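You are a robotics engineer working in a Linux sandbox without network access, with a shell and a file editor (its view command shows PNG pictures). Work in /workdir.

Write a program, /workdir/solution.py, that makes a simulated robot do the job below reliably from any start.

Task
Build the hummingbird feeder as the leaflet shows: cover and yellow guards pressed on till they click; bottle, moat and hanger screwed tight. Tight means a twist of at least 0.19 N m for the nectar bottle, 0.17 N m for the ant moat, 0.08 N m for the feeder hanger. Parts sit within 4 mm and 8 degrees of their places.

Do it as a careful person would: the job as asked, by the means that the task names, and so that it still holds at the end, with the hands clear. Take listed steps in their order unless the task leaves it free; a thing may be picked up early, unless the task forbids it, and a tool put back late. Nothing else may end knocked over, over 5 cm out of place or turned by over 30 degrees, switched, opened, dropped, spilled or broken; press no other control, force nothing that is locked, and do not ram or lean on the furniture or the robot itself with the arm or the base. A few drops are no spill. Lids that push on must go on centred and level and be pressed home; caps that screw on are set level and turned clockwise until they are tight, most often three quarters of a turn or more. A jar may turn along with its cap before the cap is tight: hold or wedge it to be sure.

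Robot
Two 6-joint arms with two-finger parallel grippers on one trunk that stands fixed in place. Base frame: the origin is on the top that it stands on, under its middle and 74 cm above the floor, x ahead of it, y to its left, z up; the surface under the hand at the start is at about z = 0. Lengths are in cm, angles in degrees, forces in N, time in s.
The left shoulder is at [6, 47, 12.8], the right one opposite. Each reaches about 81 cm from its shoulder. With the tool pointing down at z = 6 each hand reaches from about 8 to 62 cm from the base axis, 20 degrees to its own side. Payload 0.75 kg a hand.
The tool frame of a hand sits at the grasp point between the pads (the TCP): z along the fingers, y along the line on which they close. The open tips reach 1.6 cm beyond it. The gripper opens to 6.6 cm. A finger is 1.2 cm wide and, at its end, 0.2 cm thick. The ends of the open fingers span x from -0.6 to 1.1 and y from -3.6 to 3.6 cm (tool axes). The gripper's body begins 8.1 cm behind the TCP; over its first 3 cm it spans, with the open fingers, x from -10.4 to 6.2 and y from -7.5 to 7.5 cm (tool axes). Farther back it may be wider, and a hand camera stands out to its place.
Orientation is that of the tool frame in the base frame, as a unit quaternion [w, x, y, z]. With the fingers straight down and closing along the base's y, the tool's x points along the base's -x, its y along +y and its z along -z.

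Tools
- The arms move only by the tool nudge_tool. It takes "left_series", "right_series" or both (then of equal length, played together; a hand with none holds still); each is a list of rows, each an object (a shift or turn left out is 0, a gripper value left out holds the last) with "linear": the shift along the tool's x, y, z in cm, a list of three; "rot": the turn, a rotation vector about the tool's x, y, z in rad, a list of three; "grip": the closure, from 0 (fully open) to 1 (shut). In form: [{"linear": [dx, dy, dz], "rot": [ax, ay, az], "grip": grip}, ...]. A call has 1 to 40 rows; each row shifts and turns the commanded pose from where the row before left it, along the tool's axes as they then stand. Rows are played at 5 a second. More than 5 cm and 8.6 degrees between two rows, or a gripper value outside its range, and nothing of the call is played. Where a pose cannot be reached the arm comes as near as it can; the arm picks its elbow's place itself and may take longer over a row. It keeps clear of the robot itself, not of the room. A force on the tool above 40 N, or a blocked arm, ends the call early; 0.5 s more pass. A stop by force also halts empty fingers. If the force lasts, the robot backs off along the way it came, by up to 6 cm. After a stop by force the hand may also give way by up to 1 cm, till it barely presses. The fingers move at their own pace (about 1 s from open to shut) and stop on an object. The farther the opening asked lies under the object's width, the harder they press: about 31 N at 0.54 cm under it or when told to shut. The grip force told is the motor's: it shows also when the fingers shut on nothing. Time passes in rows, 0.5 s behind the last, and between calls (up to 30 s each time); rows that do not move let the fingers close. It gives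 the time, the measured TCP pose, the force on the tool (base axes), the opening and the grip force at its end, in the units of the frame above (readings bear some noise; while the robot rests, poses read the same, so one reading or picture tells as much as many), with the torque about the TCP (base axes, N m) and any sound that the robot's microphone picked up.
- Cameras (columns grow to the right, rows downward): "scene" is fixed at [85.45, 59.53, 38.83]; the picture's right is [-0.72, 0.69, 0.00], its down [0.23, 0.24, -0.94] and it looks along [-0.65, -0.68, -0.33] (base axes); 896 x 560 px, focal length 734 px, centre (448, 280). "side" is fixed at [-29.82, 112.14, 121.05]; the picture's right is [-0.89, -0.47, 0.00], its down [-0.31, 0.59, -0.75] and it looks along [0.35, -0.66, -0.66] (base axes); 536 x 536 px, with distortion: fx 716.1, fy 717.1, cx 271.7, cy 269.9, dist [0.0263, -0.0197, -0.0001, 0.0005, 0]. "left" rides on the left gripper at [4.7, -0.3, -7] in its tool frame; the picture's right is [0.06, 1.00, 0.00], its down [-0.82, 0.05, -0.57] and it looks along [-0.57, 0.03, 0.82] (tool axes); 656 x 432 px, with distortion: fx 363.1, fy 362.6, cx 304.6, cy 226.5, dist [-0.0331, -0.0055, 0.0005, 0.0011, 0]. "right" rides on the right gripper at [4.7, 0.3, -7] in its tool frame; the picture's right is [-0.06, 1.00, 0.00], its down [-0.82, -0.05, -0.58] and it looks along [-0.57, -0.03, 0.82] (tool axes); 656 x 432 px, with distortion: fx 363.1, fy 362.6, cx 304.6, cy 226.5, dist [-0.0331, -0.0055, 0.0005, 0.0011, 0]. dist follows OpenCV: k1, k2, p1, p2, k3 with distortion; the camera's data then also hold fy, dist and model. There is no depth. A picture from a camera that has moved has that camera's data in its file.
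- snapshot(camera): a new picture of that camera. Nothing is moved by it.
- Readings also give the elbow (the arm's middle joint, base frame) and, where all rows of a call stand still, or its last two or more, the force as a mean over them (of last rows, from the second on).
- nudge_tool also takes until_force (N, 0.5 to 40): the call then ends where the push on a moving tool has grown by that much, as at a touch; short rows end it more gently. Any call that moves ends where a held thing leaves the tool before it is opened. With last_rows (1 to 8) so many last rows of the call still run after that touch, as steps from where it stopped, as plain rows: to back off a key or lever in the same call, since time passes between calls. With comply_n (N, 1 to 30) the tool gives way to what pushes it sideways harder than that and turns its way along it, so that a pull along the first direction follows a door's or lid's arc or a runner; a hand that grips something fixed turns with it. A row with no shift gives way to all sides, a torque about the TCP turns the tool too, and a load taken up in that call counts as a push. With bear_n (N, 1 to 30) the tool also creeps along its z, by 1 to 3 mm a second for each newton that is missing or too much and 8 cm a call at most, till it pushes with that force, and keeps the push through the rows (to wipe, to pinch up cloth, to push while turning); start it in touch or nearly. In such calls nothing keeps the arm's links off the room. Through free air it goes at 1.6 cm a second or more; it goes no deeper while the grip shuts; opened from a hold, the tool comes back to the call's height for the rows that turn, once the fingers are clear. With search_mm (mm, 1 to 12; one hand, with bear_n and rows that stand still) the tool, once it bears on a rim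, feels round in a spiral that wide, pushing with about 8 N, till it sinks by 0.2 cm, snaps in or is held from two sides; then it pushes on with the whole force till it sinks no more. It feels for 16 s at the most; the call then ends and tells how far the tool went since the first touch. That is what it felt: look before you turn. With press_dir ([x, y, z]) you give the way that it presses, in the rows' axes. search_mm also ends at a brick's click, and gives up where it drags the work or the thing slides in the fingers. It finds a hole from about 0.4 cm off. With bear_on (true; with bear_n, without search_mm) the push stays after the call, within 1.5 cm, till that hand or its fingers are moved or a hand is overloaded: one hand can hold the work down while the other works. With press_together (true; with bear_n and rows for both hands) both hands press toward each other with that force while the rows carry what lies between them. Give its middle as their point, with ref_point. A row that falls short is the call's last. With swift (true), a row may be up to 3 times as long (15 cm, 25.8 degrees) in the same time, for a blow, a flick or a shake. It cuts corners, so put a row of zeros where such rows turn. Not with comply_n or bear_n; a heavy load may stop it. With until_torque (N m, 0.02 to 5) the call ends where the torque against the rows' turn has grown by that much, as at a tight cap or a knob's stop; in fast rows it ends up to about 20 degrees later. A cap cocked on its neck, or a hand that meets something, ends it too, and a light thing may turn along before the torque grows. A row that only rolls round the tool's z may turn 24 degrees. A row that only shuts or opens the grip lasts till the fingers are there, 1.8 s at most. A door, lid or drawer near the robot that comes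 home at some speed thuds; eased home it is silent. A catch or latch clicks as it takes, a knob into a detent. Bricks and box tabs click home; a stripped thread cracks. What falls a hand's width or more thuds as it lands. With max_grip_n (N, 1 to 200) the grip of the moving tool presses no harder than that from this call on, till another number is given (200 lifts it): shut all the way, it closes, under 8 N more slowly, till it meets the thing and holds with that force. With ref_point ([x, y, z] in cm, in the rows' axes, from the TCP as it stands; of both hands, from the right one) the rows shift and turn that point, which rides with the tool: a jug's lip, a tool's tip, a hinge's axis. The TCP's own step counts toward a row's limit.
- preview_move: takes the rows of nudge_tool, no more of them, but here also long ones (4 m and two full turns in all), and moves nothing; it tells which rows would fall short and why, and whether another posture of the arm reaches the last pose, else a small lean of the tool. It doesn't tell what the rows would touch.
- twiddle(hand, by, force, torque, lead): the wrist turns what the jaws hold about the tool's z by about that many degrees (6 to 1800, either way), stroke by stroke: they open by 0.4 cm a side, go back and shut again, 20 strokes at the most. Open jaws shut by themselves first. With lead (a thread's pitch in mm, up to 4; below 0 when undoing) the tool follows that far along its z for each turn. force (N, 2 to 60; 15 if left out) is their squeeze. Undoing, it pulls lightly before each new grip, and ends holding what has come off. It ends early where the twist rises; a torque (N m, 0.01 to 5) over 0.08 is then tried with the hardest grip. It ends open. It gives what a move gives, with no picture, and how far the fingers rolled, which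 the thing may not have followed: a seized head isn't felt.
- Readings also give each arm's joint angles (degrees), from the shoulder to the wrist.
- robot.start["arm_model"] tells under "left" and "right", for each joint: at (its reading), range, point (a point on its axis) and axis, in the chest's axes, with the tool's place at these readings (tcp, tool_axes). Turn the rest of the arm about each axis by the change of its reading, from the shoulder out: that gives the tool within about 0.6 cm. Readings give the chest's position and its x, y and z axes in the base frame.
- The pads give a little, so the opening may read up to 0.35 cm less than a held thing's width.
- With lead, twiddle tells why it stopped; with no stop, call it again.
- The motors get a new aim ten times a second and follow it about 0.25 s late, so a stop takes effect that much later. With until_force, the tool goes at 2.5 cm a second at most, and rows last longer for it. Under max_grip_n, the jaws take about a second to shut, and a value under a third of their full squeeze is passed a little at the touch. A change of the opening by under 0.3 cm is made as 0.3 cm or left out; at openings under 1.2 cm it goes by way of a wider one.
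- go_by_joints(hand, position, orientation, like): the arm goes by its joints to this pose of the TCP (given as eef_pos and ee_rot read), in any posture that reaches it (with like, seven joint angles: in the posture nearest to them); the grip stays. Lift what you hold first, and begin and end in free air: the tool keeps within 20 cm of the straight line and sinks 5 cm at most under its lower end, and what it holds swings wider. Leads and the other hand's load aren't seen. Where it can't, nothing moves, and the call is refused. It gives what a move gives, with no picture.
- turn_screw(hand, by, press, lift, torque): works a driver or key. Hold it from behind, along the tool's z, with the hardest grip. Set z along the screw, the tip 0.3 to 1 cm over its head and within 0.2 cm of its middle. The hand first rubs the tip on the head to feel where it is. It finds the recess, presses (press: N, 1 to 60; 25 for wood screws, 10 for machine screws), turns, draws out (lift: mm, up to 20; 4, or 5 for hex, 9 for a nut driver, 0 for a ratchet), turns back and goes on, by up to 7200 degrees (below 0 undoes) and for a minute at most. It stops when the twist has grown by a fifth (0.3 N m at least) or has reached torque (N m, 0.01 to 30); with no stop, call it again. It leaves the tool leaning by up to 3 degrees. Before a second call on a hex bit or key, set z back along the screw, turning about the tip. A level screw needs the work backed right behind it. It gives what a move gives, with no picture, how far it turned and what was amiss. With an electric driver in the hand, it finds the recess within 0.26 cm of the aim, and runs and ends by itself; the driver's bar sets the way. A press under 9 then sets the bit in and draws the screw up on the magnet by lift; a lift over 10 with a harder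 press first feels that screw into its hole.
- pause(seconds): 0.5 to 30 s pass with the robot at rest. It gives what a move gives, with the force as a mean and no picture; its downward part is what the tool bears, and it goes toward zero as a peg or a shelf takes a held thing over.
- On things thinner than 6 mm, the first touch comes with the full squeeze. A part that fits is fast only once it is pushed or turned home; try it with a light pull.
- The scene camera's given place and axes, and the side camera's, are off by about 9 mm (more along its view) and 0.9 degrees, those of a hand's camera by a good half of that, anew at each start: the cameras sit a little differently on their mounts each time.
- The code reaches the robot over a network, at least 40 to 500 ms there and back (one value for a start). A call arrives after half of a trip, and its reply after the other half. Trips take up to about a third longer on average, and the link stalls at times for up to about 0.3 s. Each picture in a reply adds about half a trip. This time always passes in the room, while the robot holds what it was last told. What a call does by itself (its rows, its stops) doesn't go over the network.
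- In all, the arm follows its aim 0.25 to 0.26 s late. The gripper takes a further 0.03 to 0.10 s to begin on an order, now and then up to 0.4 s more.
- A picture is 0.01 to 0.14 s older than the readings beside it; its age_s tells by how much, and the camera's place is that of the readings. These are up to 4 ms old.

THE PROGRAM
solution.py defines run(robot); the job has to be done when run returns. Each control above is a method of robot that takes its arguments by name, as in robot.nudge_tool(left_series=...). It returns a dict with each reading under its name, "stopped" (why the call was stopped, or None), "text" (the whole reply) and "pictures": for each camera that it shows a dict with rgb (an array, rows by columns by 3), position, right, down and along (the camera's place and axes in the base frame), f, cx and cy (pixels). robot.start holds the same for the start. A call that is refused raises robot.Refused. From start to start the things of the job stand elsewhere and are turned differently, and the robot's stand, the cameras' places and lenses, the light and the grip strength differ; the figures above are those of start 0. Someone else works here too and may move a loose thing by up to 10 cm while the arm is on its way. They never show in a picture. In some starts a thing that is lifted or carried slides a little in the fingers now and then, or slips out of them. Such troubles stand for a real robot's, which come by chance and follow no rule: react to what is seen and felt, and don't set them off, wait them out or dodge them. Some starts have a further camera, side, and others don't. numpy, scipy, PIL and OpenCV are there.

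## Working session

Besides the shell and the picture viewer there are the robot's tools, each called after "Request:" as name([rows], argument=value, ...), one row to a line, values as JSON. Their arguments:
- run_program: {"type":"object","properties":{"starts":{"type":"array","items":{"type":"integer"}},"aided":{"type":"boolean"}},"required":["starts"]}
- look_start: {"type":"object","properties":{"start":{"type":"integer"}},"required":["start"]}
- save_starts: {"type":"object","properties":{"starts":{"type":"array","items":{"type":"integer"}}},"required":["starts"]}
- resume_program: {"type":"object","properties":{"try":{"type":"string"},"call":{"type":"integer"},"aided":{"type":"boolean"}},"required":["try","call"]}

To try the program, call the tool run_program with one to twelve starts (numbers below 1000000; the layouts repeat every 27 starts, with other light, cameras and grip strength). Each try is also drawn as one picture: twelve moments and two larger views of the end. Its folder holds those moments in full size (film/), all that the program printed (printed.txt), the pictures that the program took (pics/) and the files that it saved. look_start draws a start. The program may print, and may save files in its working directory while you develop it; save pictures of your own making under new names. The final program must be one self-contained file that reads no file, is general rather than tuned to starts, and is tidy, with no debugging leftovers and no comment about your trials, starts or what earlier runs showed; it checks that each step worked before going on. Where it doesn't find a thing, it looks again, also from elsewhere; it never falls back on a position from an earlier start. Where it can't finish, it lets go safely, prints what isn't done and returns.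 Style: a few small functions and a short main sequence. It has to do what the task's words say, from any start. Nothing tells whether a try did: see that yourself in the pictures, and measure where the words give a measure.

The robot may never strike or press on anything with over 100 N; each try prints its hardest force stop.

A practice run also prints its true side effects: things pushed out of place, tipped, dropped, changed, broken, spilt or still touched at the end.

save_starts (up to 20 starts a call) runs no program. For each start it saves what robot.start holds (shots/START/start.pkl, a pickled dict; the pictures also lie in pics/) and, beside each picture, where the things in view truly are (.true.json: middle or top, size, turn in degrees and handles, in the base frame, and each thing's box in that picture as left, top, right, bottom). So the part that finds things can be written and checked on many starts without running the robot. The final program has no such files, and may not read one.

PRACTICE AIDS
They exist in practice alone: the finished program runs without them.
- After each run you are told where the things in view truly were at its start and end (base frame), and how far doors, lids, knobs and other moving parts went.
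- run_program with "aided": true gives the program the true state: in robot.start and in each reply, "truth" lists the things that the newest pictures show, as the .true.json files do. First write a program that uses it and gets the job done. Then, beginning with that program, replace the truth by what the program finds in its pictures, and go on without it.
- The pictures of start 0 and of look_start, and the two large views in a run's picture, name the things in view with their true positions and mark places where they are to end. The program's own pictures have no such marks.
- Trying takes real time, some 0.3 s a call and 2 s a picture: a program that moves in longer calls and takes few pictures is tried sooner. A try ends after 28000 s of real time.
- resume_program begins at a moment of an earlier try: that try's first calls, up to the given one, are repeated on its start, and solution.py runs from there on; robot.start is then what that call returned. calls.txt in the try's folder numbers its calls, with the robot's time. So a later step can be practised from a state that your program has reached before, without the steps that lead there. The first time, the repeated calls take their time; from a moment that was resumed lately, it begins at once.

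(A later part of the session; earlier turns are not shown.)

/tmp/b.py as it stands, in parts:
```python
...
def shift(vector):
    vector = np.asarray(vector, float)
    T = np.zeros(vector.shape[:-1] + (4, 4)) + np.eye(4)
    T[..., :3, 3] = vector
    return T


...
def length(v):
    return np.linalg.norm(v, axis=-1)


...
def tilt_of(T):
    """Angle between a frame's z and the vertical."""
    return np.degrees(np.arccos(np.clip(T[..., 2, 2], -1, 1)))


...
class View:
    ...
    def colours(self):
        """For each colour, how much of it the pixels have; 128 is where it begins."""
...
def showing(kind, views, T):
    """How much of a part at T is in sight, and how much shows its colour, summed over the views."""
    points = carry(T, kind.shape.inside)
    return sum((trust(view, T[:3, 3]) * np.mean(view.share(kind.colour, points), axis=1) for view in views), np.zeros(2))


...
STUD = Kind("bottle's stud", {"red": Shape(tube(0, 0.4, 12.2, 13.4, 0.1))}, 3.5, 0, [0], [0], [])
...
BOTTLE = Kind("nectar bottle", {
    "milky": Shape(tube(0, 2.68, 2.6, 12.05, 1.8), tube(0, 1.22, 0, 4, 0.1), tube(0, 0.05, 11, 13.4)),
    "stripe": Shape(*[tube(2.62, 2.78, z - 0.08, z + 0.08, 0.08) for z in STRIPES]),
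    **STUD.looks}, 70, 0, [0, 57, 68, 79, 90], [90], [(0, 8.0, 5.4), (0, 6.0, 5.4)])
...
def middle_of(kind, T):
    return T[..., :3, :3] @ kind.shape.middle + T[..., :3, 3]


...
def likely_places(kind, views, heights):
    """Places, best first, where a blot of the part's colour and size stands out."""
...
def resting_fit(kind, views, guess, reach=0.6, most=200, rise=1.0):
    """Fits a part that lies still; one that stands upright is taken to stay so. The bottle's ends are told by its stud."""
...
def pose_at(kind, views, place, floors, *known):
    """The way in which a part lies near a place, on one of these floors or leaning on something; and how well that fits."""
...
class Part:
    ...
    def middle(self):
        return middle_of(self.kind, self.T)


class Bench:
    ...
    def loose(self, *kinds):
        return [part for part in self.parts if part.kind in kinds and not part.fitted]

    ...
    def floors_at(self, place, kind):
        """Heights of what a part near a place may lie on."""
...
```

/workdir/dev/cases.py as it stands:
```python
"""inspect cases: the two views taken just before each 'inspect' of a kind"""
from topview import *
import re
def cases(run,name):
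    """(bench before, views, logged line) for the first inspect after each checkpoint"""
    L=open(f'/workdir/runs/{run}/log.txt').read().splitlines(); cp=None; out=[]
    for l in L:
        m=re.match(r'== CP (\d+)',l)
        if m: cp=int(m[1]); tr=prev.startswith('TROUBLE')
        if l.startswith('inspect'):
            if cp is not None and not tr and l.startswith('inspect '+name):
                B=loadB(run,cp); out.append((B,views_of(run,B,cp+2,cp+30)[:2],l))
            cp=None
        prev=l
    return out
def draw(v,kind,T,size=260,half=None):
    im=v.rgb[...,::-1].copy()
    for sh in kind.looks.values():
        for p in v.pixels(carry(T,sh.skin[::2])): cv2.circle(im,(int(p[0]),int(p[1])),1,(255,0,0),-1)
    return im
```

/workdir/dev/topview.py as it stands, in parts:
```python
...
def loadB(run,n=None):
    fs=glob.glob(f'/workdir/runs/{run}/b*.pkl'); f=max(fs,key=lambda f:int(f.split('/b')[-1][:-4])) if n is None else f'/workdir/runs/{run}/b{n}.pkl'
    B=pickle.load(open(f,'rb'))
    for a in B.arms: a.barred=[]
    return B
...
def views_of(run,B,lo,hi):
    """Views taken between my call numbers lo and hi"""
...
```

```bash
cd /workdir; ls runs/040_start112/b*.pkl | tr '\n' ' '; cat > /tmp/kn3.py <<'E'
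import sys; sys.path.insert(0,'/workdir/dev')
from cases import *
run='040_start112'; B=loadB(run,319); b=B.loose(BOTTLE)[0]; print(b.middle(),tilt_of(b.T))
vs=views_of(run,B,320,412); print(len(vs))
for v in vs:
    T,q=resting_fit(BOTTLE,[v],b.T,0.3,rise=0.1); s=showing(BOTTLE,[v],b.T)
    if s[0]>0: print(v.n,v.arm.name,round(q,2),s,round(length(v.eye-b.middle())))
T,q=resting_fit(BOTTLE,vs,b.T,0.3,rise=0.1); print('all',q,showing(BOTTLE,vs,b.T),showing(STUD,vs,T),middle_of(BOTTLE,T))
pl=likely_places(BOTTLE,vs,[5,8,4.2+6.7]); print(pl)
for p in pl[:3]:
    T,q=pose_at(BOTTLE,vs,p,B.floors_at(p,BOTTLE)); print(q,middle_of(BOTTLE,T),tilt_of(T))
v0=views_of(run,B,0,80); print('first',resting_fit(BOTTLE,v0,b.T,0.3,rise=0.1)[1])
E
python3 /tmp/kn3.py; grep "stock" runs/040_start112/log.txt | head -15 | grep bottle
```

```text
runs/040_start112/b1057.pkl runs/040_start112/b1127.pkl runs/040_start112/b1214.pkl runs/040_start112/b127.pkl runs/040_start112/b169.pkl runs/040_start112/b211.pkl runs/040_start112/b250.pkl runs/040_start112/b293.pkl runs/040_start112/b319.pkl runs/040_start112/b509.pkl runs/040_start112/b551.pkl runs/040_start112/b595.pkl runs/040_start112/b640.pkl runs/040_start112/b652.pkl runs/040_start112/b783.pkl runs/040_start112/b81.pkl runs/040_start112/b825.pkl runs/040_start112/b87.pkl runs/040_start112/b896.pkl runs/040_start112/b973.pkl Traceback (most recent call last):
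  File "/tmp/kn3.py", line 3, in <module>
    run='040_start112'; B=loadB(run,319); b=B.loose(BOTTLE)[0]; print(b.middle(),tilt_of(b.T))
                                            ~~~~~~~~~~~~~~~^^^
IndexError: list index out of range
```

```bash
cd /workdir; grep -n "stock" runs/040_start112/log.txt | cut -c1-90; cat > /tmp/kn3.py <<'E'
import sys; sys.path.insert(0,'/workdir/dev')
from cases import *
run='040_start112'; B=loadB(run,81); g=shift([40.85,11.5,0.7])
for vs in (views_of(run,B,0,80),views_of(run,B,320,412)):
    T,q=resting_fit(BOTTLE,vs,g,0.3,rise=0.1); print('all',len(vs),q,showing(BOTTLE,vs,T),showing(STUD,vs,T),middle_of(BOTTLE,T))
    pl=likely_places(BOTTLE,vs,[5,8]); print(pl)
    for p in pl[:4]:
        T,q=pose_at(BOTTLE,vs,p,B.floors_at(p,BOTTLE)); print(' ',p,q,middle_of(BOTTLE,T),tilt_of(T))
vs=views_of(run,B,0,80); ims=[]
for v in sorted(vs,key=lambda v:-showing(BOTTLE,[v],g)[0])[:6]:
    im=v.rgb[...,::-1].copy(); im[v.colours['stripe']>127]=(255,0,255)
    cv2.drawContours(im,cv2.findContours(np.uint8(v.colours['striped']>127),cv2.RETR_LIST,1)[0],-1,(255,0,0),1)
    ims.append(cv2.resize(im,(394,259),interpolation=cv2.INTER_AREA))
cv2.imwrite('/workdir/view/m.png',np.vstack([np.hstack(ims[i:i+3]) for i in (0,3)]))
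E
python3 /tmp/kn3.py
```

```text
5:stock basin 0.81 [29.23 -3.52  1.5 ] 0.00
6:stock perch ring 0.90 [ 30.66 -23.03   0.77] 0.00
7:stock cover 1.07 [ 44.13 -14.11   1.61] 0.00
8:stock flower 0.84 [30.71 24.92  1.49] 0.00
9:stock flower 0.74 [10.72 22.7   0.79] 0.00
10:stock flower 0.66 [50.64  1.66  0.78] 0.00
11:stock flower 0.56 [16.3  -5.76  0.79] 0.00
12:stock bee guard 0.94 [14.7   8.4   0.82] 0.00
13:stock bee guard 0.86 [48.66 32.15  0.8 ] 0.00
14:stock bee guard 0.83 [18.65  4.64  0.81] 0.00
15:stock bee guard 0.80 [45.98  2.43  0.8 ] 0.00
16:stock ant moat 1.06 [40.93 20.13  2.72] 0.00
17:stock hanger 0.33 [48.13 14.08  1.65] 78.57
233:stock flower 0.59 [ 42.48 -10.16   0.79] 180.00
234:stock hanger 0.29 [48.51 14.23  1.05] 92.45
263:stock flower 0.64 [ 42.74 -15.16   1.14] 56.92
440:stock bee guard 0.88 [6.99 8.41 0.8 ] 0.00
441:stock nectar bottle 0.76 [37.6   6.91  3.1 ] 96.40
442:stock ant moat 0.74 [26.62 11.34  2.51] 149.25
all 26 0.5994641854285537 [0.82 0.67] [0.15 0.15] [40.85 11.42  7.32]
[array([40.6, 11.2,  5. ]), array([55. , 14.5,  5. ]), array([63.7, 20.2,  8. ]), array([58.3, -5.9,  5. ]), array([63.7,  9.1,  8. ]), array([ 0.4, 36.4,  8. ]), array([53.2, -6.2,  5. ]), array([54.4, -4.1,  8. ]), array([-1.1, 52. ,  5. ]), array([50.2, -6.2,  8. ])]
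  [40.6 11.2  5. ] 0.07833609533215616 [42.18 13.54  3.42] 88.0399108680047
  [55.  14.5  5. ] 0.06559670775172481 [53.3  16.41  3.64] 66.73533346064964
  [63.7 20.2  8. ] 0.09487081562295732 [65.14 19.79  3.67] 66.16365477753715
  [58.3 -5.9  5. ] 0.1388684497245584 [59.1  -9.43  3.13] 81.5351108548443
all 28 0.6660166518296811 [1.19 1.01] [0.5 0.5] [40.8  11.38  7.38]
[array([40.6, 11.2,  5. ]), array([63.7, 20.2,  8. ]), array([56.8, 52. ,  8. ]), array([58.6, 55.9,  5. ]), array([58.3, -5.9,  5. ]), array([63.7,  9.7,  8. ]), array([ 0.4, 37.3,  8. ]), array([54.1, -6.2,  8. ]), array([55. , 14.5,  5. ]), array([ 1.9, 46.6,  8. ]), array([-2. , 54.1,  5. ]), array([  7.3, -50. ,   8. ])]
  [40.6 11.2  5. ] 0.11761006890061965 [42.09 11.68  3.67] 89.6188162552131
  [63.7 20.2  8. ] 0.15177150995785224 [61.77 15.89  2.67] 87.50497513981094
  [56.8 52.   8. ] 0.018304133897295214 [61.47 55.67  3.26] 83.62004835540334
  [58.6 55.9  5. ] 0.03501309296452232 [63.14 58.62  3.19] 84.92019721362666
```

View /workdir/view/m.png

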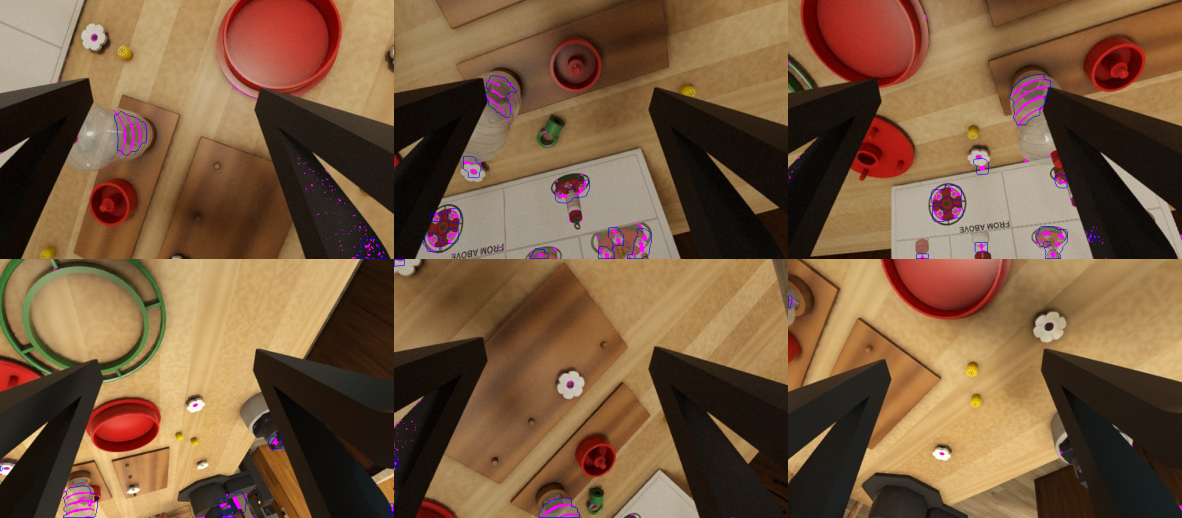

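```bash
cd /workdir; ls; ls src; wc -l src/*; cat /tmp/kn3.py; cat /tmp/ed.py
```

```text
built_036.py
dev
pics
runs
shots
solution.py
src
src_032
src_033
src_035
src_036
start0
tools
view
a_core.py
b_shapes.py
c_view.py
d_calib.py
e_tour.py
f_fit.py
g_parts.py
h_find.py
i_bench.py
j_plan.py
k_hands.py
l_build.py
z_main.py
  340 src/a_core.py
   97 src/b_shapes.py
  106 src/c_view.py
   87 src/d_calib.py
   34 src/e_tour.py
   74 src/f_fit.py
   65 src/g_parts.py
  198 src/h_find.py
  222 src/i_bench.py
  104 src/j_plan.py
  130 src/k_hands.py
  227 src/l_build.py
   57 src/z_main.py
 1741 total
import sys; sys.path.insert(0,'/workdir/dev')
from cases import *
run='040_start112'; B=loadB(run,81); g=shift([40.85,11.5,0.7])
for vs in (views_of(run,B,0,80),views_of(run,B,320,412)):
    T,q=resting_fit(BOTTLE,vs,g,0.3,rise=0.1); print('all',len(vs),q,showing(BOTTLE,vs,T),showing(STUD,vs,T),middle_of(BOTTLE,T))
    pl=likely_places(BOTTLE,vs,[5,8]); print(pl)
    for p in pl[:4]:
        T,q=pose_at(BOTTLE,vs,p,B.floors_at(p,BOTTLE)); print(' ',p,q,middle_of(BOTTLE,T),tilt_of(T))
vs=views_of(run,B,0,80); ims=[]
for v in sorted(vs,key=lambda v:-showing(BOTTLE,[v],g)[0])[:6]:
    im=v.rgb[...,::-1].copy(); im[v.colours['stripe']>127]=(255,0,255)
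    cv2.drawContours(im,cv2.findContours(np.uint8(v.colours['striped']>127),cv2.RETR_LIST,1)[0],-1,(255,0,0),1)
    ims.append(cv2.resize(im,(394,259),interpolation=cv2.INTER_AREA))
cv2.imwrite('/workdir/view/m.png',np.vstack([np.hstack(ims[i:i+3]) for i in (0,3)]))
def sub(f,a,b,n=1):
    p='/workdir/src/'+f; s=open(p).read(); assert s.count(a)>=1 and (n==0 or s.count(a)==n),(f,a,s.count(a)); open(p,'w').write(s.replace(a,b))
def between(f,a,z,b):
    p='/workdir/src/'+f; s=open(p).read(); i=s.index(a); j=s.index(z,i) if z else len(s); open(p,'w').write(s[:i]+b+s[j:])
```

```bash
cd /workdir; grep -n "^def \|^class " src/*.py | head -200
```

```text
src/a_core.py:16:class Trouble(Exception):
src/a_core.py:25:def turn(axis, degrees):
src/a_core.py:30:def spin(vector):
src/a_core.py:39:def shift(vector):
src/a_core.py:46:def frame(six):
src/a_core.py:51:def six_of(T):
src/a_core.py:55:def inv(T):
src/a_core.py:59:def carry(T, points):
src/a_core.py:64:def blend(A, B, parts):
src/a_core.py:70:def shares(A, B, cm, degrees):
src/a_core.py:77:def length(v):
src/a_core.py:81:def unit(v):
src/a_core.py:85:def wrap(angle, period=360.0):
src/a_core.py:89:def azimuth(v):
src/a_core.py:93:def tilt_of(T):
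src/a_core.py:109:def links(q):
src/a_core.py:117:def angles_for(T):
src/a_core.py:132:def command_for(q, heading):
src/a_core.py:147:def row_for(step):
src/a_core.py:151:class Arm:
src/b_shapes.py:3:def tube(inner, outer, bottom, top, edge=0.0, at=np.eye(4)):
src/b_shapes.py:8:def around(count, radius, first=0.0):
src/b_shapes.py:12:def box_points(low, high, step):
src/b_shapes.py:18:class Shape:
src/b_shapes.py:62:class Box:
src/b_shapes.py:75:def finger_corners(gap, side):
src/b_shapes.py:79:def balls(points, radius):
src/b_shapes.py:90:def hand_balls(gap):
src/c_view.py:3:def filled(level):
src/c_view.py:11:class View:
src/c_view.py:104:def table_grid(corner, size, step, height=0.0):
src/d_calib.py:6:def grain_spots(view, step=0.1, half=9):
src/d_calib.py:33:def same_spots(a, b, reach):
src/d_calib.py:53:def calibrate(arms, views, reach):
src/d_calib.py:84:def cast_of(views):
src/e_tour.py:11:def parked(arm):
src/e_tour.py:15:def tour_stops(arm, higher=0.0, turned=0.0):
src/e_tour.py:20:def first_look(arms):
src/f_fit.py:3:def trust(view, place):
src/f_fit.py:7:def rays_near(views, colour, middle, radius, most):
src/f_fit.py:19:def fit(kind, views, guess, spread, reach=0.6, most=200):
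src/f_fit.py:47:def showing(kind, views, T):
src/f_fit.py:56:def slide_between(first, view, shape, hold):
src/g_parts.py:3:class Kind:
src/g_parts.py:55:def middle_of(kind, T):
src/g_parts.py:59:def lowest(kind, T):
src/g_parts.py:64:def standing_on(kind, T, height):
src/h_find.py:6:def votes(views, colour, height):
src/h_find.py:17:def rectangle_in(share, size):
src/h_find.py:29:def contrast(inside, outside, weight=1.0):
src/h_find.py:33:def find_fixtures(views):
src/h_find.py:47:def likely_places(kind, views, heights):
src/h_find.py:65:def resting_poses(kind, place, floor, tilts, step=60):
src/h_find.py:77:def striped_poses(views, poses):
src/h_find.py:96:def resting_fit(kind, views, guess, reach=0.6, most=200, rise=1.0):
src/h_find.py:106:def levelled(kind, T):
src/h_find.py:112:def bore_seen(views, T):
src/h_find.py:124:def nozzles_lined_up(views, T, span=45.0):
src/h_find.py:143:def guards_lined_up(views, T, guards):
src/h_find.py:151:def best_turn(views, T, marks, span):
src/h_find.py:159:def spokes_lined_up(views, T):
src/h_find.py:163:def floor_under(kind, T, floors):
src/h_find.py:167:def guard_pose(views, T, quality, floor):
src/h_find.py:174:def best_fit(kind, views, guesses, floors):
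src/h_find.py:188:def pose_at(kind, views, place, floors, *known):
src/i_bench.py:8:class Part:
src/i_bench.py:19:class Bench:
src/j_plan.py:8:def grasps(kind):
src/j_plan.py:22:def opening(kind):
src/j_plan.py:26:def standoff(kind, G):
src/j_plan.py:32:def effort(bench, arm, part, T, G, slack=0.25):
src/j_plan.py:53:def efforts(bench, part, T, slack=0.25):
src/j_plan.py:60:def free_poses(bench, part, near, count=7):
src/j_plan.py:78:def plan(bench, part, goal):
src/j_plan.py:96:def first_in_reach(bench, part, choices):
src/k_hands.py:3:def confirm(part, view):
src/k_hands.py:13:def check_hold(arm):
src/k_hands.py:23:def grasp(bench, arm, part, G):
src/k_hands.py:40:def carry_over(bench, arm, goal, turns):
src/k_hands.py:52:def lower(arm, goal, depth):
src/k_hands.py:67:def bear_down(arm, newtons, point):
src/k_hands.py:78:def let_go(arm):
src/k_hands.py:88:def put_down(bench, arm, T):
src/k_hands.py:96:def fetch(bench, part, goal):
src/k_hands.py:111:def withdraw(bench, arm):
src/l_build.py:6:def free_seats(bench, kind):
src/l_build.py:13:def resting_height(kind):
src/l_build.py:18:def sits(bench, T, seat, height, slack=0.35):
src/l_build.py:24:def claim(bench, part, seat, height):
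src/l_build.py:31:def seen_at(bench, part, seat, height):
src/l_build.py:54:def hook_on(arm, goal):
src/l_build.py:67:def ease_on(bench, arm, seat):
src/l_build.py:90:def press_by_tips(bench, part):
src/l_build.py:109:def settle(bench, part, seat):
src/l_build.py:117:def put_on(bench, part, seat):
src/l_build.py:145:def steady(bench, arm, other_tool):
src/l_build.py:173:def screw(arm, kind):
src/l_build.py:198:def tighten(bench, part):
src/z_main.py:3:def to_do(bench):
src/z_main.py:8:def next_step(bench, troubles):
src/z_main.py:26:def build(bench):
src/z_main.py:44:def run(robot):
```

```bash
cd /workdir; cat src/h_find.py src/i_bench.py
```

```text
# ---------------------------------------------------------------- finding parts

MAP_CORNER, MAP_SIZE, MAP_STEP = np.array([-2.0, -56.0]), (220, 374), 0.3


def votes(views, colour, height):
    """A map of the table: at each place, the share of the views that show a colour at that height."""
    grid = table_grid(MAP_CORNER, MAP_SIZE, MAP_STEP, height)
    seen, hits = np.zeros((2, *MAP_SIZE), np.float32)
    for view in views:
        weight = 1 / (1 + (((grid - view.eye.astype(np.float32)) ** 2).sum(-1) / 35 ** 2) ** 2)
        in_sight, coloured = view.share(colour, grid)
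        seen, hits = seen + weight * in_sight, hits + weight * coloured
    return hits / (seen + 0.03)


def rectangle_in(share, size):
    """The frame of the rectangle that stands out best in a map."""
    span = MAP_STEP * np.arange(-int(max(size) / MAP_STEP / 2) - 8, int(max(size) / MAP_STEP / 2) + 9)
    grid, found = np.stack(np.meshgrid(span, span, indexing="ij"), -1), []
    for angle in range(-20, 21):
        out = (np.abs(grid @ turn(Z, angle)[:2, :2]) - np.divide(size, 2)).max(-1)
        score = cv2.filter2D(share, -1, contrast(out < 0, (out > 0) & (out < 1.0)), borderType=cv2.BORDER_CONSTANT)
        found.append((score.max(), angle, *np.unravel_index(score.argmax(), score.shape)))
    _, angle, *cell = max(found)
    return shift([*(MAP_CORNER + MAP_STEP * np.array(cell)), 0]) @ turn(Z, angle)


def contrast(inside, outside, weight=1.0):
    return (inside / inside.sum() - weight * outside / outside.sum()).astype(np.float32)


def find_fixtures(views):
    """What stands on the table besides the parts, as (shape, frame)."""
    leaflet = rectangle_in(votes(views, "white", 0.6), (4, 42)) @ shift(-2.5 * X)
    fixtures = [(Box((0, -21.3, -25), (16, 21.3, 31)), leaflet @ turn(Y, 30)), (POST, np.eye(4))]
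    fixtures += [(PLINTH, view.arm.shoulder @ shift(-view.arm.shoulder[2, 3] * Z)) for view in (views[0], views[-1])]
    grid = table_grid(MAP_CORNER, MAP_SIZE, MAP_STEP)
    brown = votes(views, "board", 0.7) * (1 - votes(views, "red", 1.0)) * (grid[..., 0] < leaflet[0, 3])
    for (depth, width), studs in BOARDS:
        board, T = Box((-depth / 2, -width / 2, -1), (depth / 2, width / 2, 0.7)), rectangle_in(brown, (depth, width))
        brown = brown * (board.distance(carry(inv(T), grid)) > 0.3)
        fixtures += [(board, T), (studs, T)]
    return fixtures


def likely_places(kind, views, heights):
    """Places, best first, where a blot of the part's colour and size stands out."""
    radius = 6.4 if kind is RING else kind.shape.high[0] * (1.3 if kind is HANGER else 1)
    span = MAP_STEP * np.arange(-int(radius / MAP_STEP) - 5, int(radius / MAP_STEP) + 6)
    out = np.hypot(span, span[:, None]) - radius
    pattern = contrast((out < 0) & (out > (-0.7 if kind is RING else -9)), (out > 0.3) & (out < 1.2), 0.4 if kind is BOTTLE else 1)
    found = []
    for height in heights:
        score = cv2.filter2D(votes(views, "striped" if kind is BOTTLE else kind.colour, height), -1, pattern)
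        peaks = np.argwhere((score > 0.25) & (score == cv2.dilate(score, np.ones((7, 7)))))
        found += [(score[i, j], *(MAP_CORNER + MAP_STEP * np.array([i, j])), height) for i, j in peaks]
    places = []
    for _, *place in sorted(found, reverse=True):
        if all(length(np.subtract(place, other)) > radius + 1 for other in places):
            places.append(np.array(place))
    return places


def resting_poses(kind, place, floor, tilts, step=60):
    """Ways in which a part may lie at these tilts with its middle over a place."""
    poses = []
    for tilt in tilts:
        upright = tilt % 180 == 0
        rolls = np.arange(0, kind.period or 1, min(kind.period / 3, 45) or 1)
        poses += [turn(Z, heading) @ turn(Y, tilt) @ turn(Z, roll)
                  for heading in ([0] if upright else range(0, 360, step))
                  for roll in (rolls if upright else rolls[::2])]
    return standing_on(kind, shift(place) @ np.array(poses) @ shift(-kind.shape.middle), floor)


def striped_poses(views, poses):
    """Of the bottle's poses, shifted about, those whose stripes and stud fall best on the pictures'."""
    poses = (shift(box_points((-4, -4, 0), (4, 4, 0), 0.5))[:, None] @ poses).reshape(-1, 4, 4).astype(np.float32)
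    axis, score = poses[:, None, :3, 2], np.zeros(len(poses))
    middles, arc = poses[:, None, :3, 3] + np.float32(STRIPES)[:, None] * axis, np.radians(np.float32([-50, -17, 17, 50]))
    for view in views[:4]:
        across = unit(np.cross(axis, np.float32(view.eye) - middles))
        out = np.cross(across, axis)[:, :, None] * np.cos(arc)[:, None] + across[:, :, None] * np.sin(arc)[:, None]
        for colour, points in (("stripe", middles[:, :, None] + 2.7 * out), ("red", poses[:, None, :3, 3] + 12.9 * axis)):
            mask = np.float32(view.colours[colour] > 127) * view.clear
            near = np.clip(cv2.GaussianBlur(mask, (0, 0), 3) - cv2.GaussianBlur(mask, (0, 0), 10), -0.1, 0.2)
            score += view.sample(near, points.reshape(len(poses), -1, 3)).mean(1) * (1 if colour == "stripe" else 0.2)
    best = []
    while len(best) < 6:
        best.append(poses[score.argmax()].astype(float))
        score[length(poses[:, :3, 3] - best[-1][:3, 3]) < 1.5] = -np.inf
    return best


def resting_fit(kind, views, guess, reach=0.6, most=200, rise=1.0):
    """Fits a part that lies still; one that stands upright is taken to stay so. The bottle's ends are told by its stud."""
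    tilt = 0.001 if abs(guess[2, 2]) > 0.9999 else 15
    T, quality = fit(kind, views, guess, (2, 2, rise, tilt, tilt, 30), reach, most=most)
    if kind is BOTTLE:
        seen, shown = showing(STUD, views, T)
        quality *= min(0.5 + (shown + 0.02) / (seen + 0.02), 1)
    return T, quality


def levelled(kind, T):
    """The pose turned about the part's middle till it stands exactly upright, or upside down."""
    axis, pivot = np.cross(T[:3, 2], np.sign(T[2, 2]) * Z), shift(middle_of(kind, T))
    return pivot @ spin(np.degrees(np.arcsin(length(axis))) * unit(axis + 1e-12)) @ inv(pivot) @ T


def bore_seen(views, T):
    """Above 0 if a guard at T has its dark bore at the lower end, below 0 if it is the other way up."""
    total = 0.0
    for view in views:
        facing = unit(view.eye - middle_of(GUARD, T)) @ T[:3, 2]
        rings = [carry(T, around(12, r)[:, :3, 3] + (1.6 if facing > 0 else 0) * Z) for r in (0.17, 0.3, 0.66)]
        if view.sample(view.clear, rings[2]).all():
            inner, middle, rim = [view.sample(view.rgb[..., 1], ring).mean() + 5 for ring in rings]
            total += trust(view, T[:3, 3]) * facing ** 3 * np.log((inner + middle) / 2 / rim / 0.75)
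    return total


def nozzles_lined_up(views, T, span=45.0):
    """The cover's pose, turned about its axis to where the pictures show the nozzles' outlines."""
    poses = T @ turn(Z, np.arange(-span, span, 0.25))
    score = np.zeros(len(poses))
    angles = np.radians(np.r_[np.linspace(0, 180, 9), [180] * 5, np.linspace(180, 360, 5), [0] * 5])[:, None]
    heights = np.r_[[2.85] * 9, np.linspace(2.6, 1.4, 5), [1.2] * 5, np.linspace(1.4, 2.6, 5)][:, None]
    feet = (poses[:, None] @ NOZZLES)[:, :, None, :3, 3]
    for view in views:
        way = unit(feet + 2 * T[:3, 2] - view.eye)
        across = unit(np.cross(way, T[:3, 2]))
        out = np.cos(angles) * across + np.sin(angles) * np.cross(across, way)
        tone = np.log(cv2.GaussianBlur(view.rgb, (0, 0), 0.6).astype(np.float32) + 15)
        inner, outer = [(feet + heights * T[:3, 2] + r * out).reshape(len(poses), -1, 3) for r in (0.33, 0.47)]
        step = np.minimum(length(view.sample(tone, inner) - view.sample(tone, outer)), 0.4)
        seen = view.sample(view.clear, outer)
        score += trust(view, T[:3, 3]) * (seen * (step - np.median(step[seen > 0]) if seen.any() else 0)).mean(1)
    return poses[np.convolve(score, np.hanning(9), "same").argmax()]


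def guards_lined_up(views, T, guards):
    """The cover's pose, turned about its axis to where the pictures show the guards that it has at these frames."""
    fits = [fit(GUARD, views, T @ own, (0.4, 0.4, 0.1, 0.001, 0.001, 0.001)) for own in guards]
    turns = wrap(azimuth(np.array([inv(T) @ seen for seen, _ in fits])[:, :3, 3]) - azimuth(np.array(guards)[:, :3, 3]))
    weights = np.square([quality for _, quality in fits])
    return T @ turn(Z, weights @ turns / (weights.sum() + 0.25))


def best_turn(views, T, marks, span):
    """Pose T, turned about its axis to where the pictures show the most of some marks, given as (colour, points)."""
    turns = np.arange(-span, span)
    poses = T @ turn(Z, turns)
    seen, shown = sum(np.sum([view.share(colour, carry(poses, points)) for view in views], axis=(0, 3)) for colour, points in marks)
    return poses[np.convolve(shown / (seen + 1) * (1 - np.abs(turns) / 900), np.hanning(7), "same").argmax()]


def spokes_lined_up(views, T):
    return best_turn(views, T, [("green", np.vstack([around(4, r)[:, :3, 3] + 0.75 * Z for r in (6.9, 7.2, 7.5)]))], 45)


def floor_under(kind, T, floors):
    return min(floors, key=lambda height: abs(height - lowest(kind, T)))


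def guard_pose(views, T, quality, floor):
    """A guard is nearly a ball: with its middle found, each way in which it can lie flat is tried."""
    flat = [fit(GUARD, views, guess, (2, 2, 0.05, 0.001, 0.001, 30), 0.5, 60)
            for guess in resting_poses(GUARD, middle_of(GUARD, T), floor, GUARD.rests, 30)]
    return max([(T, 0.9 * quality), *flat], key=lambda pair: pair[1] + 0.5 * bore_seen(views, pair[0]))


def best_fit(kind, views, guesses, floors):
    """Of some guesses at how a part lies, the one that ends up fitting best; lying flat on a floor counts for more."""
    fits = [resting_fit(kind, views, T, 1.2 if kind in (BASIN, RING, COVER) else 0.7, 30, 0.1) for T in guesses]
    final = []
    for T, _ in sorted(fits, key=lambda pair: -pair[1])[:4]:
        floor = floor_under(kind, T, floors)
        if abs(T[2, 2]) > 0.92:
            final.append(resting_fit(kind, views, standing_on(kind, levelled(kind, T), floor), 0.4, rise=0.02))
        if abs(T[2, 2]) < 0.995:
            T, quality = resting_fit(kind, views, T, 0.4)
            final.append((T, quality * (0.9 if -0.3 < lowest(kind, T) - floor < 0.8 else 0.6) * (0.8 if abs(T[2, 2]) > 0.92 else 1)))
    return max(final, key=lambda pair: pair[1])


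def pose_at(kind, views, place, floors, *known):
    """The way in which a part lies near a place, on one of these floors or leaning on something; and how well that fits."""
    views = sorted((v for v in views if v.share(kind.colour, place[None])[0][0]), key=lambda v: length(v.eye - place))[:6]
    guesses = np.vstack([resting_poses(kind, place, floor, kind.rests, 12 if kind is BOTTLE else 60) for floor in floors])
    T, quality = best_fit(kind, views, [*(striped_poses(views, guesses) if kind is BOTTLE else guesses), *known], floors)
    if quality < 0.4 and kind is not BOTTLE:
        leaning = np.vstack([resting_poses(kind, place, floor, (12, 28)) for floor in floors[:2]])
        T, quality = max((T, quality), best_fit(kind, views, leaning, floors), key=lambda pair: pair[1])
    if kind is GUARD:
        T, quality = guard_pose(views, T, quality, floor_under(kind, T, floors))
    return {COVER: nozzles_lined_up, RING: spokes_lined_up}.get(kind, lambda _, T: T)(views, T), quality
# ---------------------------------------------------------------- the table and what is on it

FAR = 3.0                           # clearances are told up to this
CAMERA = np.array([4.7, 0.0, -7.0])
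SIGHT = turn(Y, -18)[:3, 2]         # a direction that the camera sees past the fingers


class Part:
    def __init__(self, kind, T):
        self.kind, self.T = kind, T
        self.fitted = False         # whether it is on the feeder
        self.tight = False
        self.tried = []             # tool frames at which a hand has set out to take it

    def middle(self):
        return middle_of(self.kind, self.T)


class Bench:
    """What is known to be on the table, and how the arms get round it."""

    def __init__(self, arms, views):
        self.arms, self.fixtures, self.parts = arms, find_fixtures(views), []
        self.busy = None            # the arm that is out over the table
        self.take_stock(views)

    def loose(self, *kinds):
        return [part for part in self.parts if part.kind in kinds and not part.fitted]

    def fitted(self, *kinds):
        return [part for part in self.parts if part.kind in kinds and part.fitted]

    def room(self, points, radii=0.0, skip=(), table=True):
        """How far balls are from the table and from all that is on it."""
        points, radii = points.astype(np.float32), np.broadcast_to(radii, points.shape[:-1])
        free = np.minimum(points[..., 2] - radii, FAR) if table else np.full(radii.shape, FAR)
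        reach = radii.max(initial=0) + FAR
        for shape, T in self.fixtures + [(part.kind.shape, part.T) for part in self.parts if part not in skip]:
            own = (points - T[:3, 3].astype(np.float32)) @ T[:3, :3].astype(np.float32)
            near = ((own > shape.low - reach) & (own < shape.high + reach)).all(-1)
            if near.any():
                free[near] = np.minimum(free[near], shape.distance(own[near]) - radii[near])
        return free

    def clearance(self, arm, q, hand=None, skip=()):
        """How far the arm is from all things at joint angles q: as it is now, or with the balls `hand` on its tool."""
        if hand is None:
            hand, skip = hand_balls(arm.gap()), [arm.held]
            if arm.held:
                hand = np.vstack([hand, balls(carry(arm.hold, arm.held.kind.shape.skin[::5]), 0.2)])
        return self.room(*arm.body(q, hand), skip).min(-1)

    def travel(self, arm, goal):
        """Brings an arm to joint angles, by a way that is clear for it and for the part it holds."""
        start, best = arm.joints(), (-np.inf, None)
        for up, fold in ((0, 0), (8, 0), (16, 0), (25, 10), (35, 25), (50, 30)):
            lift = np.array([0, -up, fold, 0, 0, 0])
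            for vias in ([(start + goal) / 2 + lift], [start + lift, goal + lift]) if up else ([],):
                stops = np.array([start, *vias, goal])
                if np.isnan(arm.solve(arm.tool_at(stops[1:]))).any() and vias:
                    continue
                path = np.vstack([np.linspace(a, b, int(np.abs(b - a).max() / 3) + 4) for a, b in zip(stops, stops[1:])])
                free, places = self.clearance(arm, path), arm.tool_at(path)[:, :3, 3]
                need = np.minimum(2.0, np.minimum(*[free[end] + 0.15 * length(places - places[end]) for end in (0, -1)]) - 0.3)
                best = max(best, (min((free - need).min(), 0), stops[1:]), key=lambda way: way[0])
            if best[0] == 0:
                break
        log('  travel', arm.name, goal, len(best[1]), best[0])  # DEV
        if best[0] < -1.2 or self.clearance(arm, goal) < -0.5:
            raise Trouble(f"the {arm.name} arm finds no clear way")
        for q in best[1]:
            arm.swing(q)

    def use(self, arm):
        """Parks the arm that was at work, if it is another."""
        if self.busy not in (None, arm):
            self.park(self.busy)
        self.busy = arm

    def park(self, arm):
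        self.travel(arm, parked(arm))
        arm.open()

    def nearest_arm(self, place, habit=6):
        return min(self.arms, key=lambda arm: length(arm.shoulder[:3, 3] - place) - habit * (arm is self.busy))

    def close_views(self, part, count=2, slant=35, distance=14):
        """Pictures of a part from near by, from different sides."""
        place, radius = part.middle(), part.kind.shape.radius
        arm = self.nearest_arm(place)
        self.use(arm)
        turns = (turn(Z, np.arange(0, 360, 20))[:, None] @ turn(Y, np.arange(-72, 73, 12)) @ TOOL_DOWN).reshape(-1, 4, 4)
        tools = np.vstack([shift(place) @ turns @ shift(-CAMERA - (distance + more + 1.5 * radius) * SIGHT) for more in (0, 5)])
        q = arm.solve(tools)
        reached = np.isfinite(q).all(-1)
        q, eyes = q[reached], carry(tools[reached], CAMERA[None])[:, 0]
        ways = unit(eyes - place)
        hidden = self.room(place + ways[:, None] * (radius + np.arange(1.2, 12, 0.7))[:, None], table=False).min(-1) < 0.7
        cost = ((np.degrees(np.arccos(ways[:, 2])) - slant) / 15) ** 2 + 4 * hidden + length(eyes - place) / 5
        cost[self.clearance(arm, q, hand_balls(FULL_GAP)) < 2] = np.inf
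        views = []
        for _ in range(count + 3 if np.isfinite(cost).any() else 0):
            best = np.argmin(cost + arm.awkwardness(q) + length(q - arm.joints()) / 120)
            cost += 10 * np.maximum(1 - length(ways - ways[best]) / 0.9, 0)
            with suppress(Trouble):
                self.travel(arm, q[best])
                arm.open()
                views.append(arm.look())
            if len(views) == count:
                return views
        raise Trouble(f"the {arm.name} camera cannot get to the {part.kind.name}")

    def floors_at(self, place, kind):
        """Heights of what a part near a place may lie on."""
        spots = place * (1, 1, 0) + around(8, min(0.7 * kind.shape.radius, 4))[:, :3, 3] - 0.15 * Z
        on_board = np.any([shape.distance(carry(inv(T), spots)) < 0 for shape, T in self.fixtures[4::2]], axis=0)
        floors = set(0.7 * on_board)
        if any(length((place - basin.T[:3, 3])[:2]) < 7.5 for basin in self.fitted(BASIN)):
            floors |= {3.5 if self.fitted(COVER) else 0.65, *HEIGHTS[kind]}
        return sorted(floors)

    def inspect(self, part):
        """Looks closely at how a loose part lies; and round about, if it is not where it was."""
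        kind = part.kind
        for _ in range(3):
            place = part.middle()
            T, quality = pose_at(kind, self.close_views(part), place, self.floors_at(place, kind), part.T)
            log('inspect', kind.name, quality, 'moved', middle_of(kind, T) - place, 'tilt', tilt_of(T), 'at', middle_of(kind, T), true(kind, T))  # DEV
            if quality > 0.3:
                part.T = T
                return
            views = self.close_views(part, 4, 25, 25)
            self.parts.remove(part)
            if not self.add_found(kind, views, [part]):
                break
        raise Trouble(f"the {kind.name} is not where it was")

    def add_found(self, kind, views, missing):
        """Searches pictures for some missing parts of a kind, and notes those that it finds. Returns how many."""
        heights = {BOTTLE: [5, 8], HANGER: [1.3]}.get(kind, [kind.shape.middle[2] + 0.3])
        if self.fitted(BASIN):
            heights.append(HEIGHTS[kind][1] + kind.shape.middle[2])
        places = [place for place in likely_places(kind, views, heights)
                  if min(shape.distance(carry(inv(T), place[None]))[0] for shape, T in self.fixtures[:4]) > 0.5
                  and all(length(part.middle() - place) > 1.5 for part in self.parts if part.kind.colour == kind.colour)]
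        found, count = [pose_at(kind, views, place, self.floors_at(place, kind)) for place in places[:len(missing) + 2]], 0
        for T, quality in sorted(found, key=lambda pair: -pair[1]):
            taken = np.mean(self.room(carry(T, kind.shape.inside), table=False) < 0) > 0.3
            if count < len(missing) and quality > 0.2 and not taken:
                missing[count].T = T
                self.parts.append(missing[count])
                count += 1
                log('stock', kind.name, quality, middle_of(kind, T), tilt_of(T))  # DEV
        return count

    def take_stock(self, views):
        """Drops the loose parts that the pictures don't show where they were, and finds those that are missing."""
        self.parts = [part for part in self.parts if part.fitted or resting_fit(part.kind, views, part.T, 0.3, rise=0.1)[1] > 0.25]
        for kind in KINDS:
            missing = kind.count - sum(part.kind is kind for part in self.parts)
            if missing:
                self.add_found(kind, views, [Part(kind, None) for _ in range(missing)])

    def base(self):
        """The part by which the feeder's place is known."""
        return self.fitted(BASIN, RING, COVER)[-1]

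    def feeder(self):
        """The feeder's frame on the table."""
        T = self.base().T
        return shift(T[:3, 3] * (1, 1, 0)) @ turn(Z, azimuth(T[:3, 0]))

    def locate(self, views, reach=0.6, span=5):
        """Notes where pictures show the feeder to be, within `reach` cm and `span` degrees of where it was."""
        base = self.base()
        T, quality = fit(base.kind, views, base.T, (reach, reach, 0.03, 0.001, 0.001, 0.001), reach)
        log('  locate', base.kind.name, quality, (T - base.T)[:3, 3], true(base.kind, T))  # DEV
        if quality < 0.18:
            seen, shown = showing(base.kind, views, base.T)
            log('   weak', seen, shown)  # DEV
            if len(views) == 1 and shown > 0.7 * seen - 0.03:     # too little is in sight, and that agrees
                return
            raise Trouble("the feeder is not where it was")
        T[2, 3] = base.T[2, 3]
        marks = [(part.kind.colour, carry(inv(base.T) @ part.T, part.kind.shape.inside[:40])) for part in self.fitted(FLOWER, GUARD)]
        if marks and span > 5:
            T, span = best_turn(views, T, marks, span), 5
        if self.fitted(GUARD):
            T = guards_lined_up(views, T, [inv(base.T) @ part.T for part in self.fitted(GUARD)])
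        elif base.kind is COVER:
            T = nozzles_lined_up(views, T, min(span, 45))
        elif base.kind is RING:
            T = spokes_lined_up(views, T)
        self.move_feeder(T @ inv(base.T))

    def look_at_feeder(self):
        self.locate(self.close_views(self.base(), slant=45), 1.5, 45)

    def move_feeder(self, motion):
        for part in self.fitted(*KINDS):
            part.T = motion @ part.T

    def survey(self, turned):
        """Looks over the whole table again, with the hands turned so as to see it from elsewhere."""
        views = []
        for arm in self.arms:
            self.use(arm)
            for low, high in zip(tour_stops(arm, 0, turned), tour_stops(arm, 7, turned)):
                for q in [q for q in (low, high) if np.isfinite(q).all() and self.clearance(arm, q) > 2.5][:1]:
                    with suppress(Trouble):
                        self.travel(arm, q)
                        arm.open()
                        views.append(arm.look())
        if self.fitted(BASIN):
            base = self.base()
            places = likely_places(base.kind, views, [base.T[2, 3] + 1])[:3]
            found = [fit(base.kind, views, shift((place - base.T[:3, 3]) * (1, 1, 0)) @ base.T, (2, 2, 0.03, 0.001, 0.001, 0.001), 1.2)
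                     for place in [base.T[:3, 3]] + [place for place in places if length(place - base.T[:3, 3]) < 14]]
            self.move_feeder(shift((max(found, key=lambda pair: pair[1])[0] - base.T)[:3, 3] * (1, 1, 0)))
            views += self.close_views(base, 3)
            self.locate(views[-3:], 1.0, 180)
        self.take_stock(views)
```

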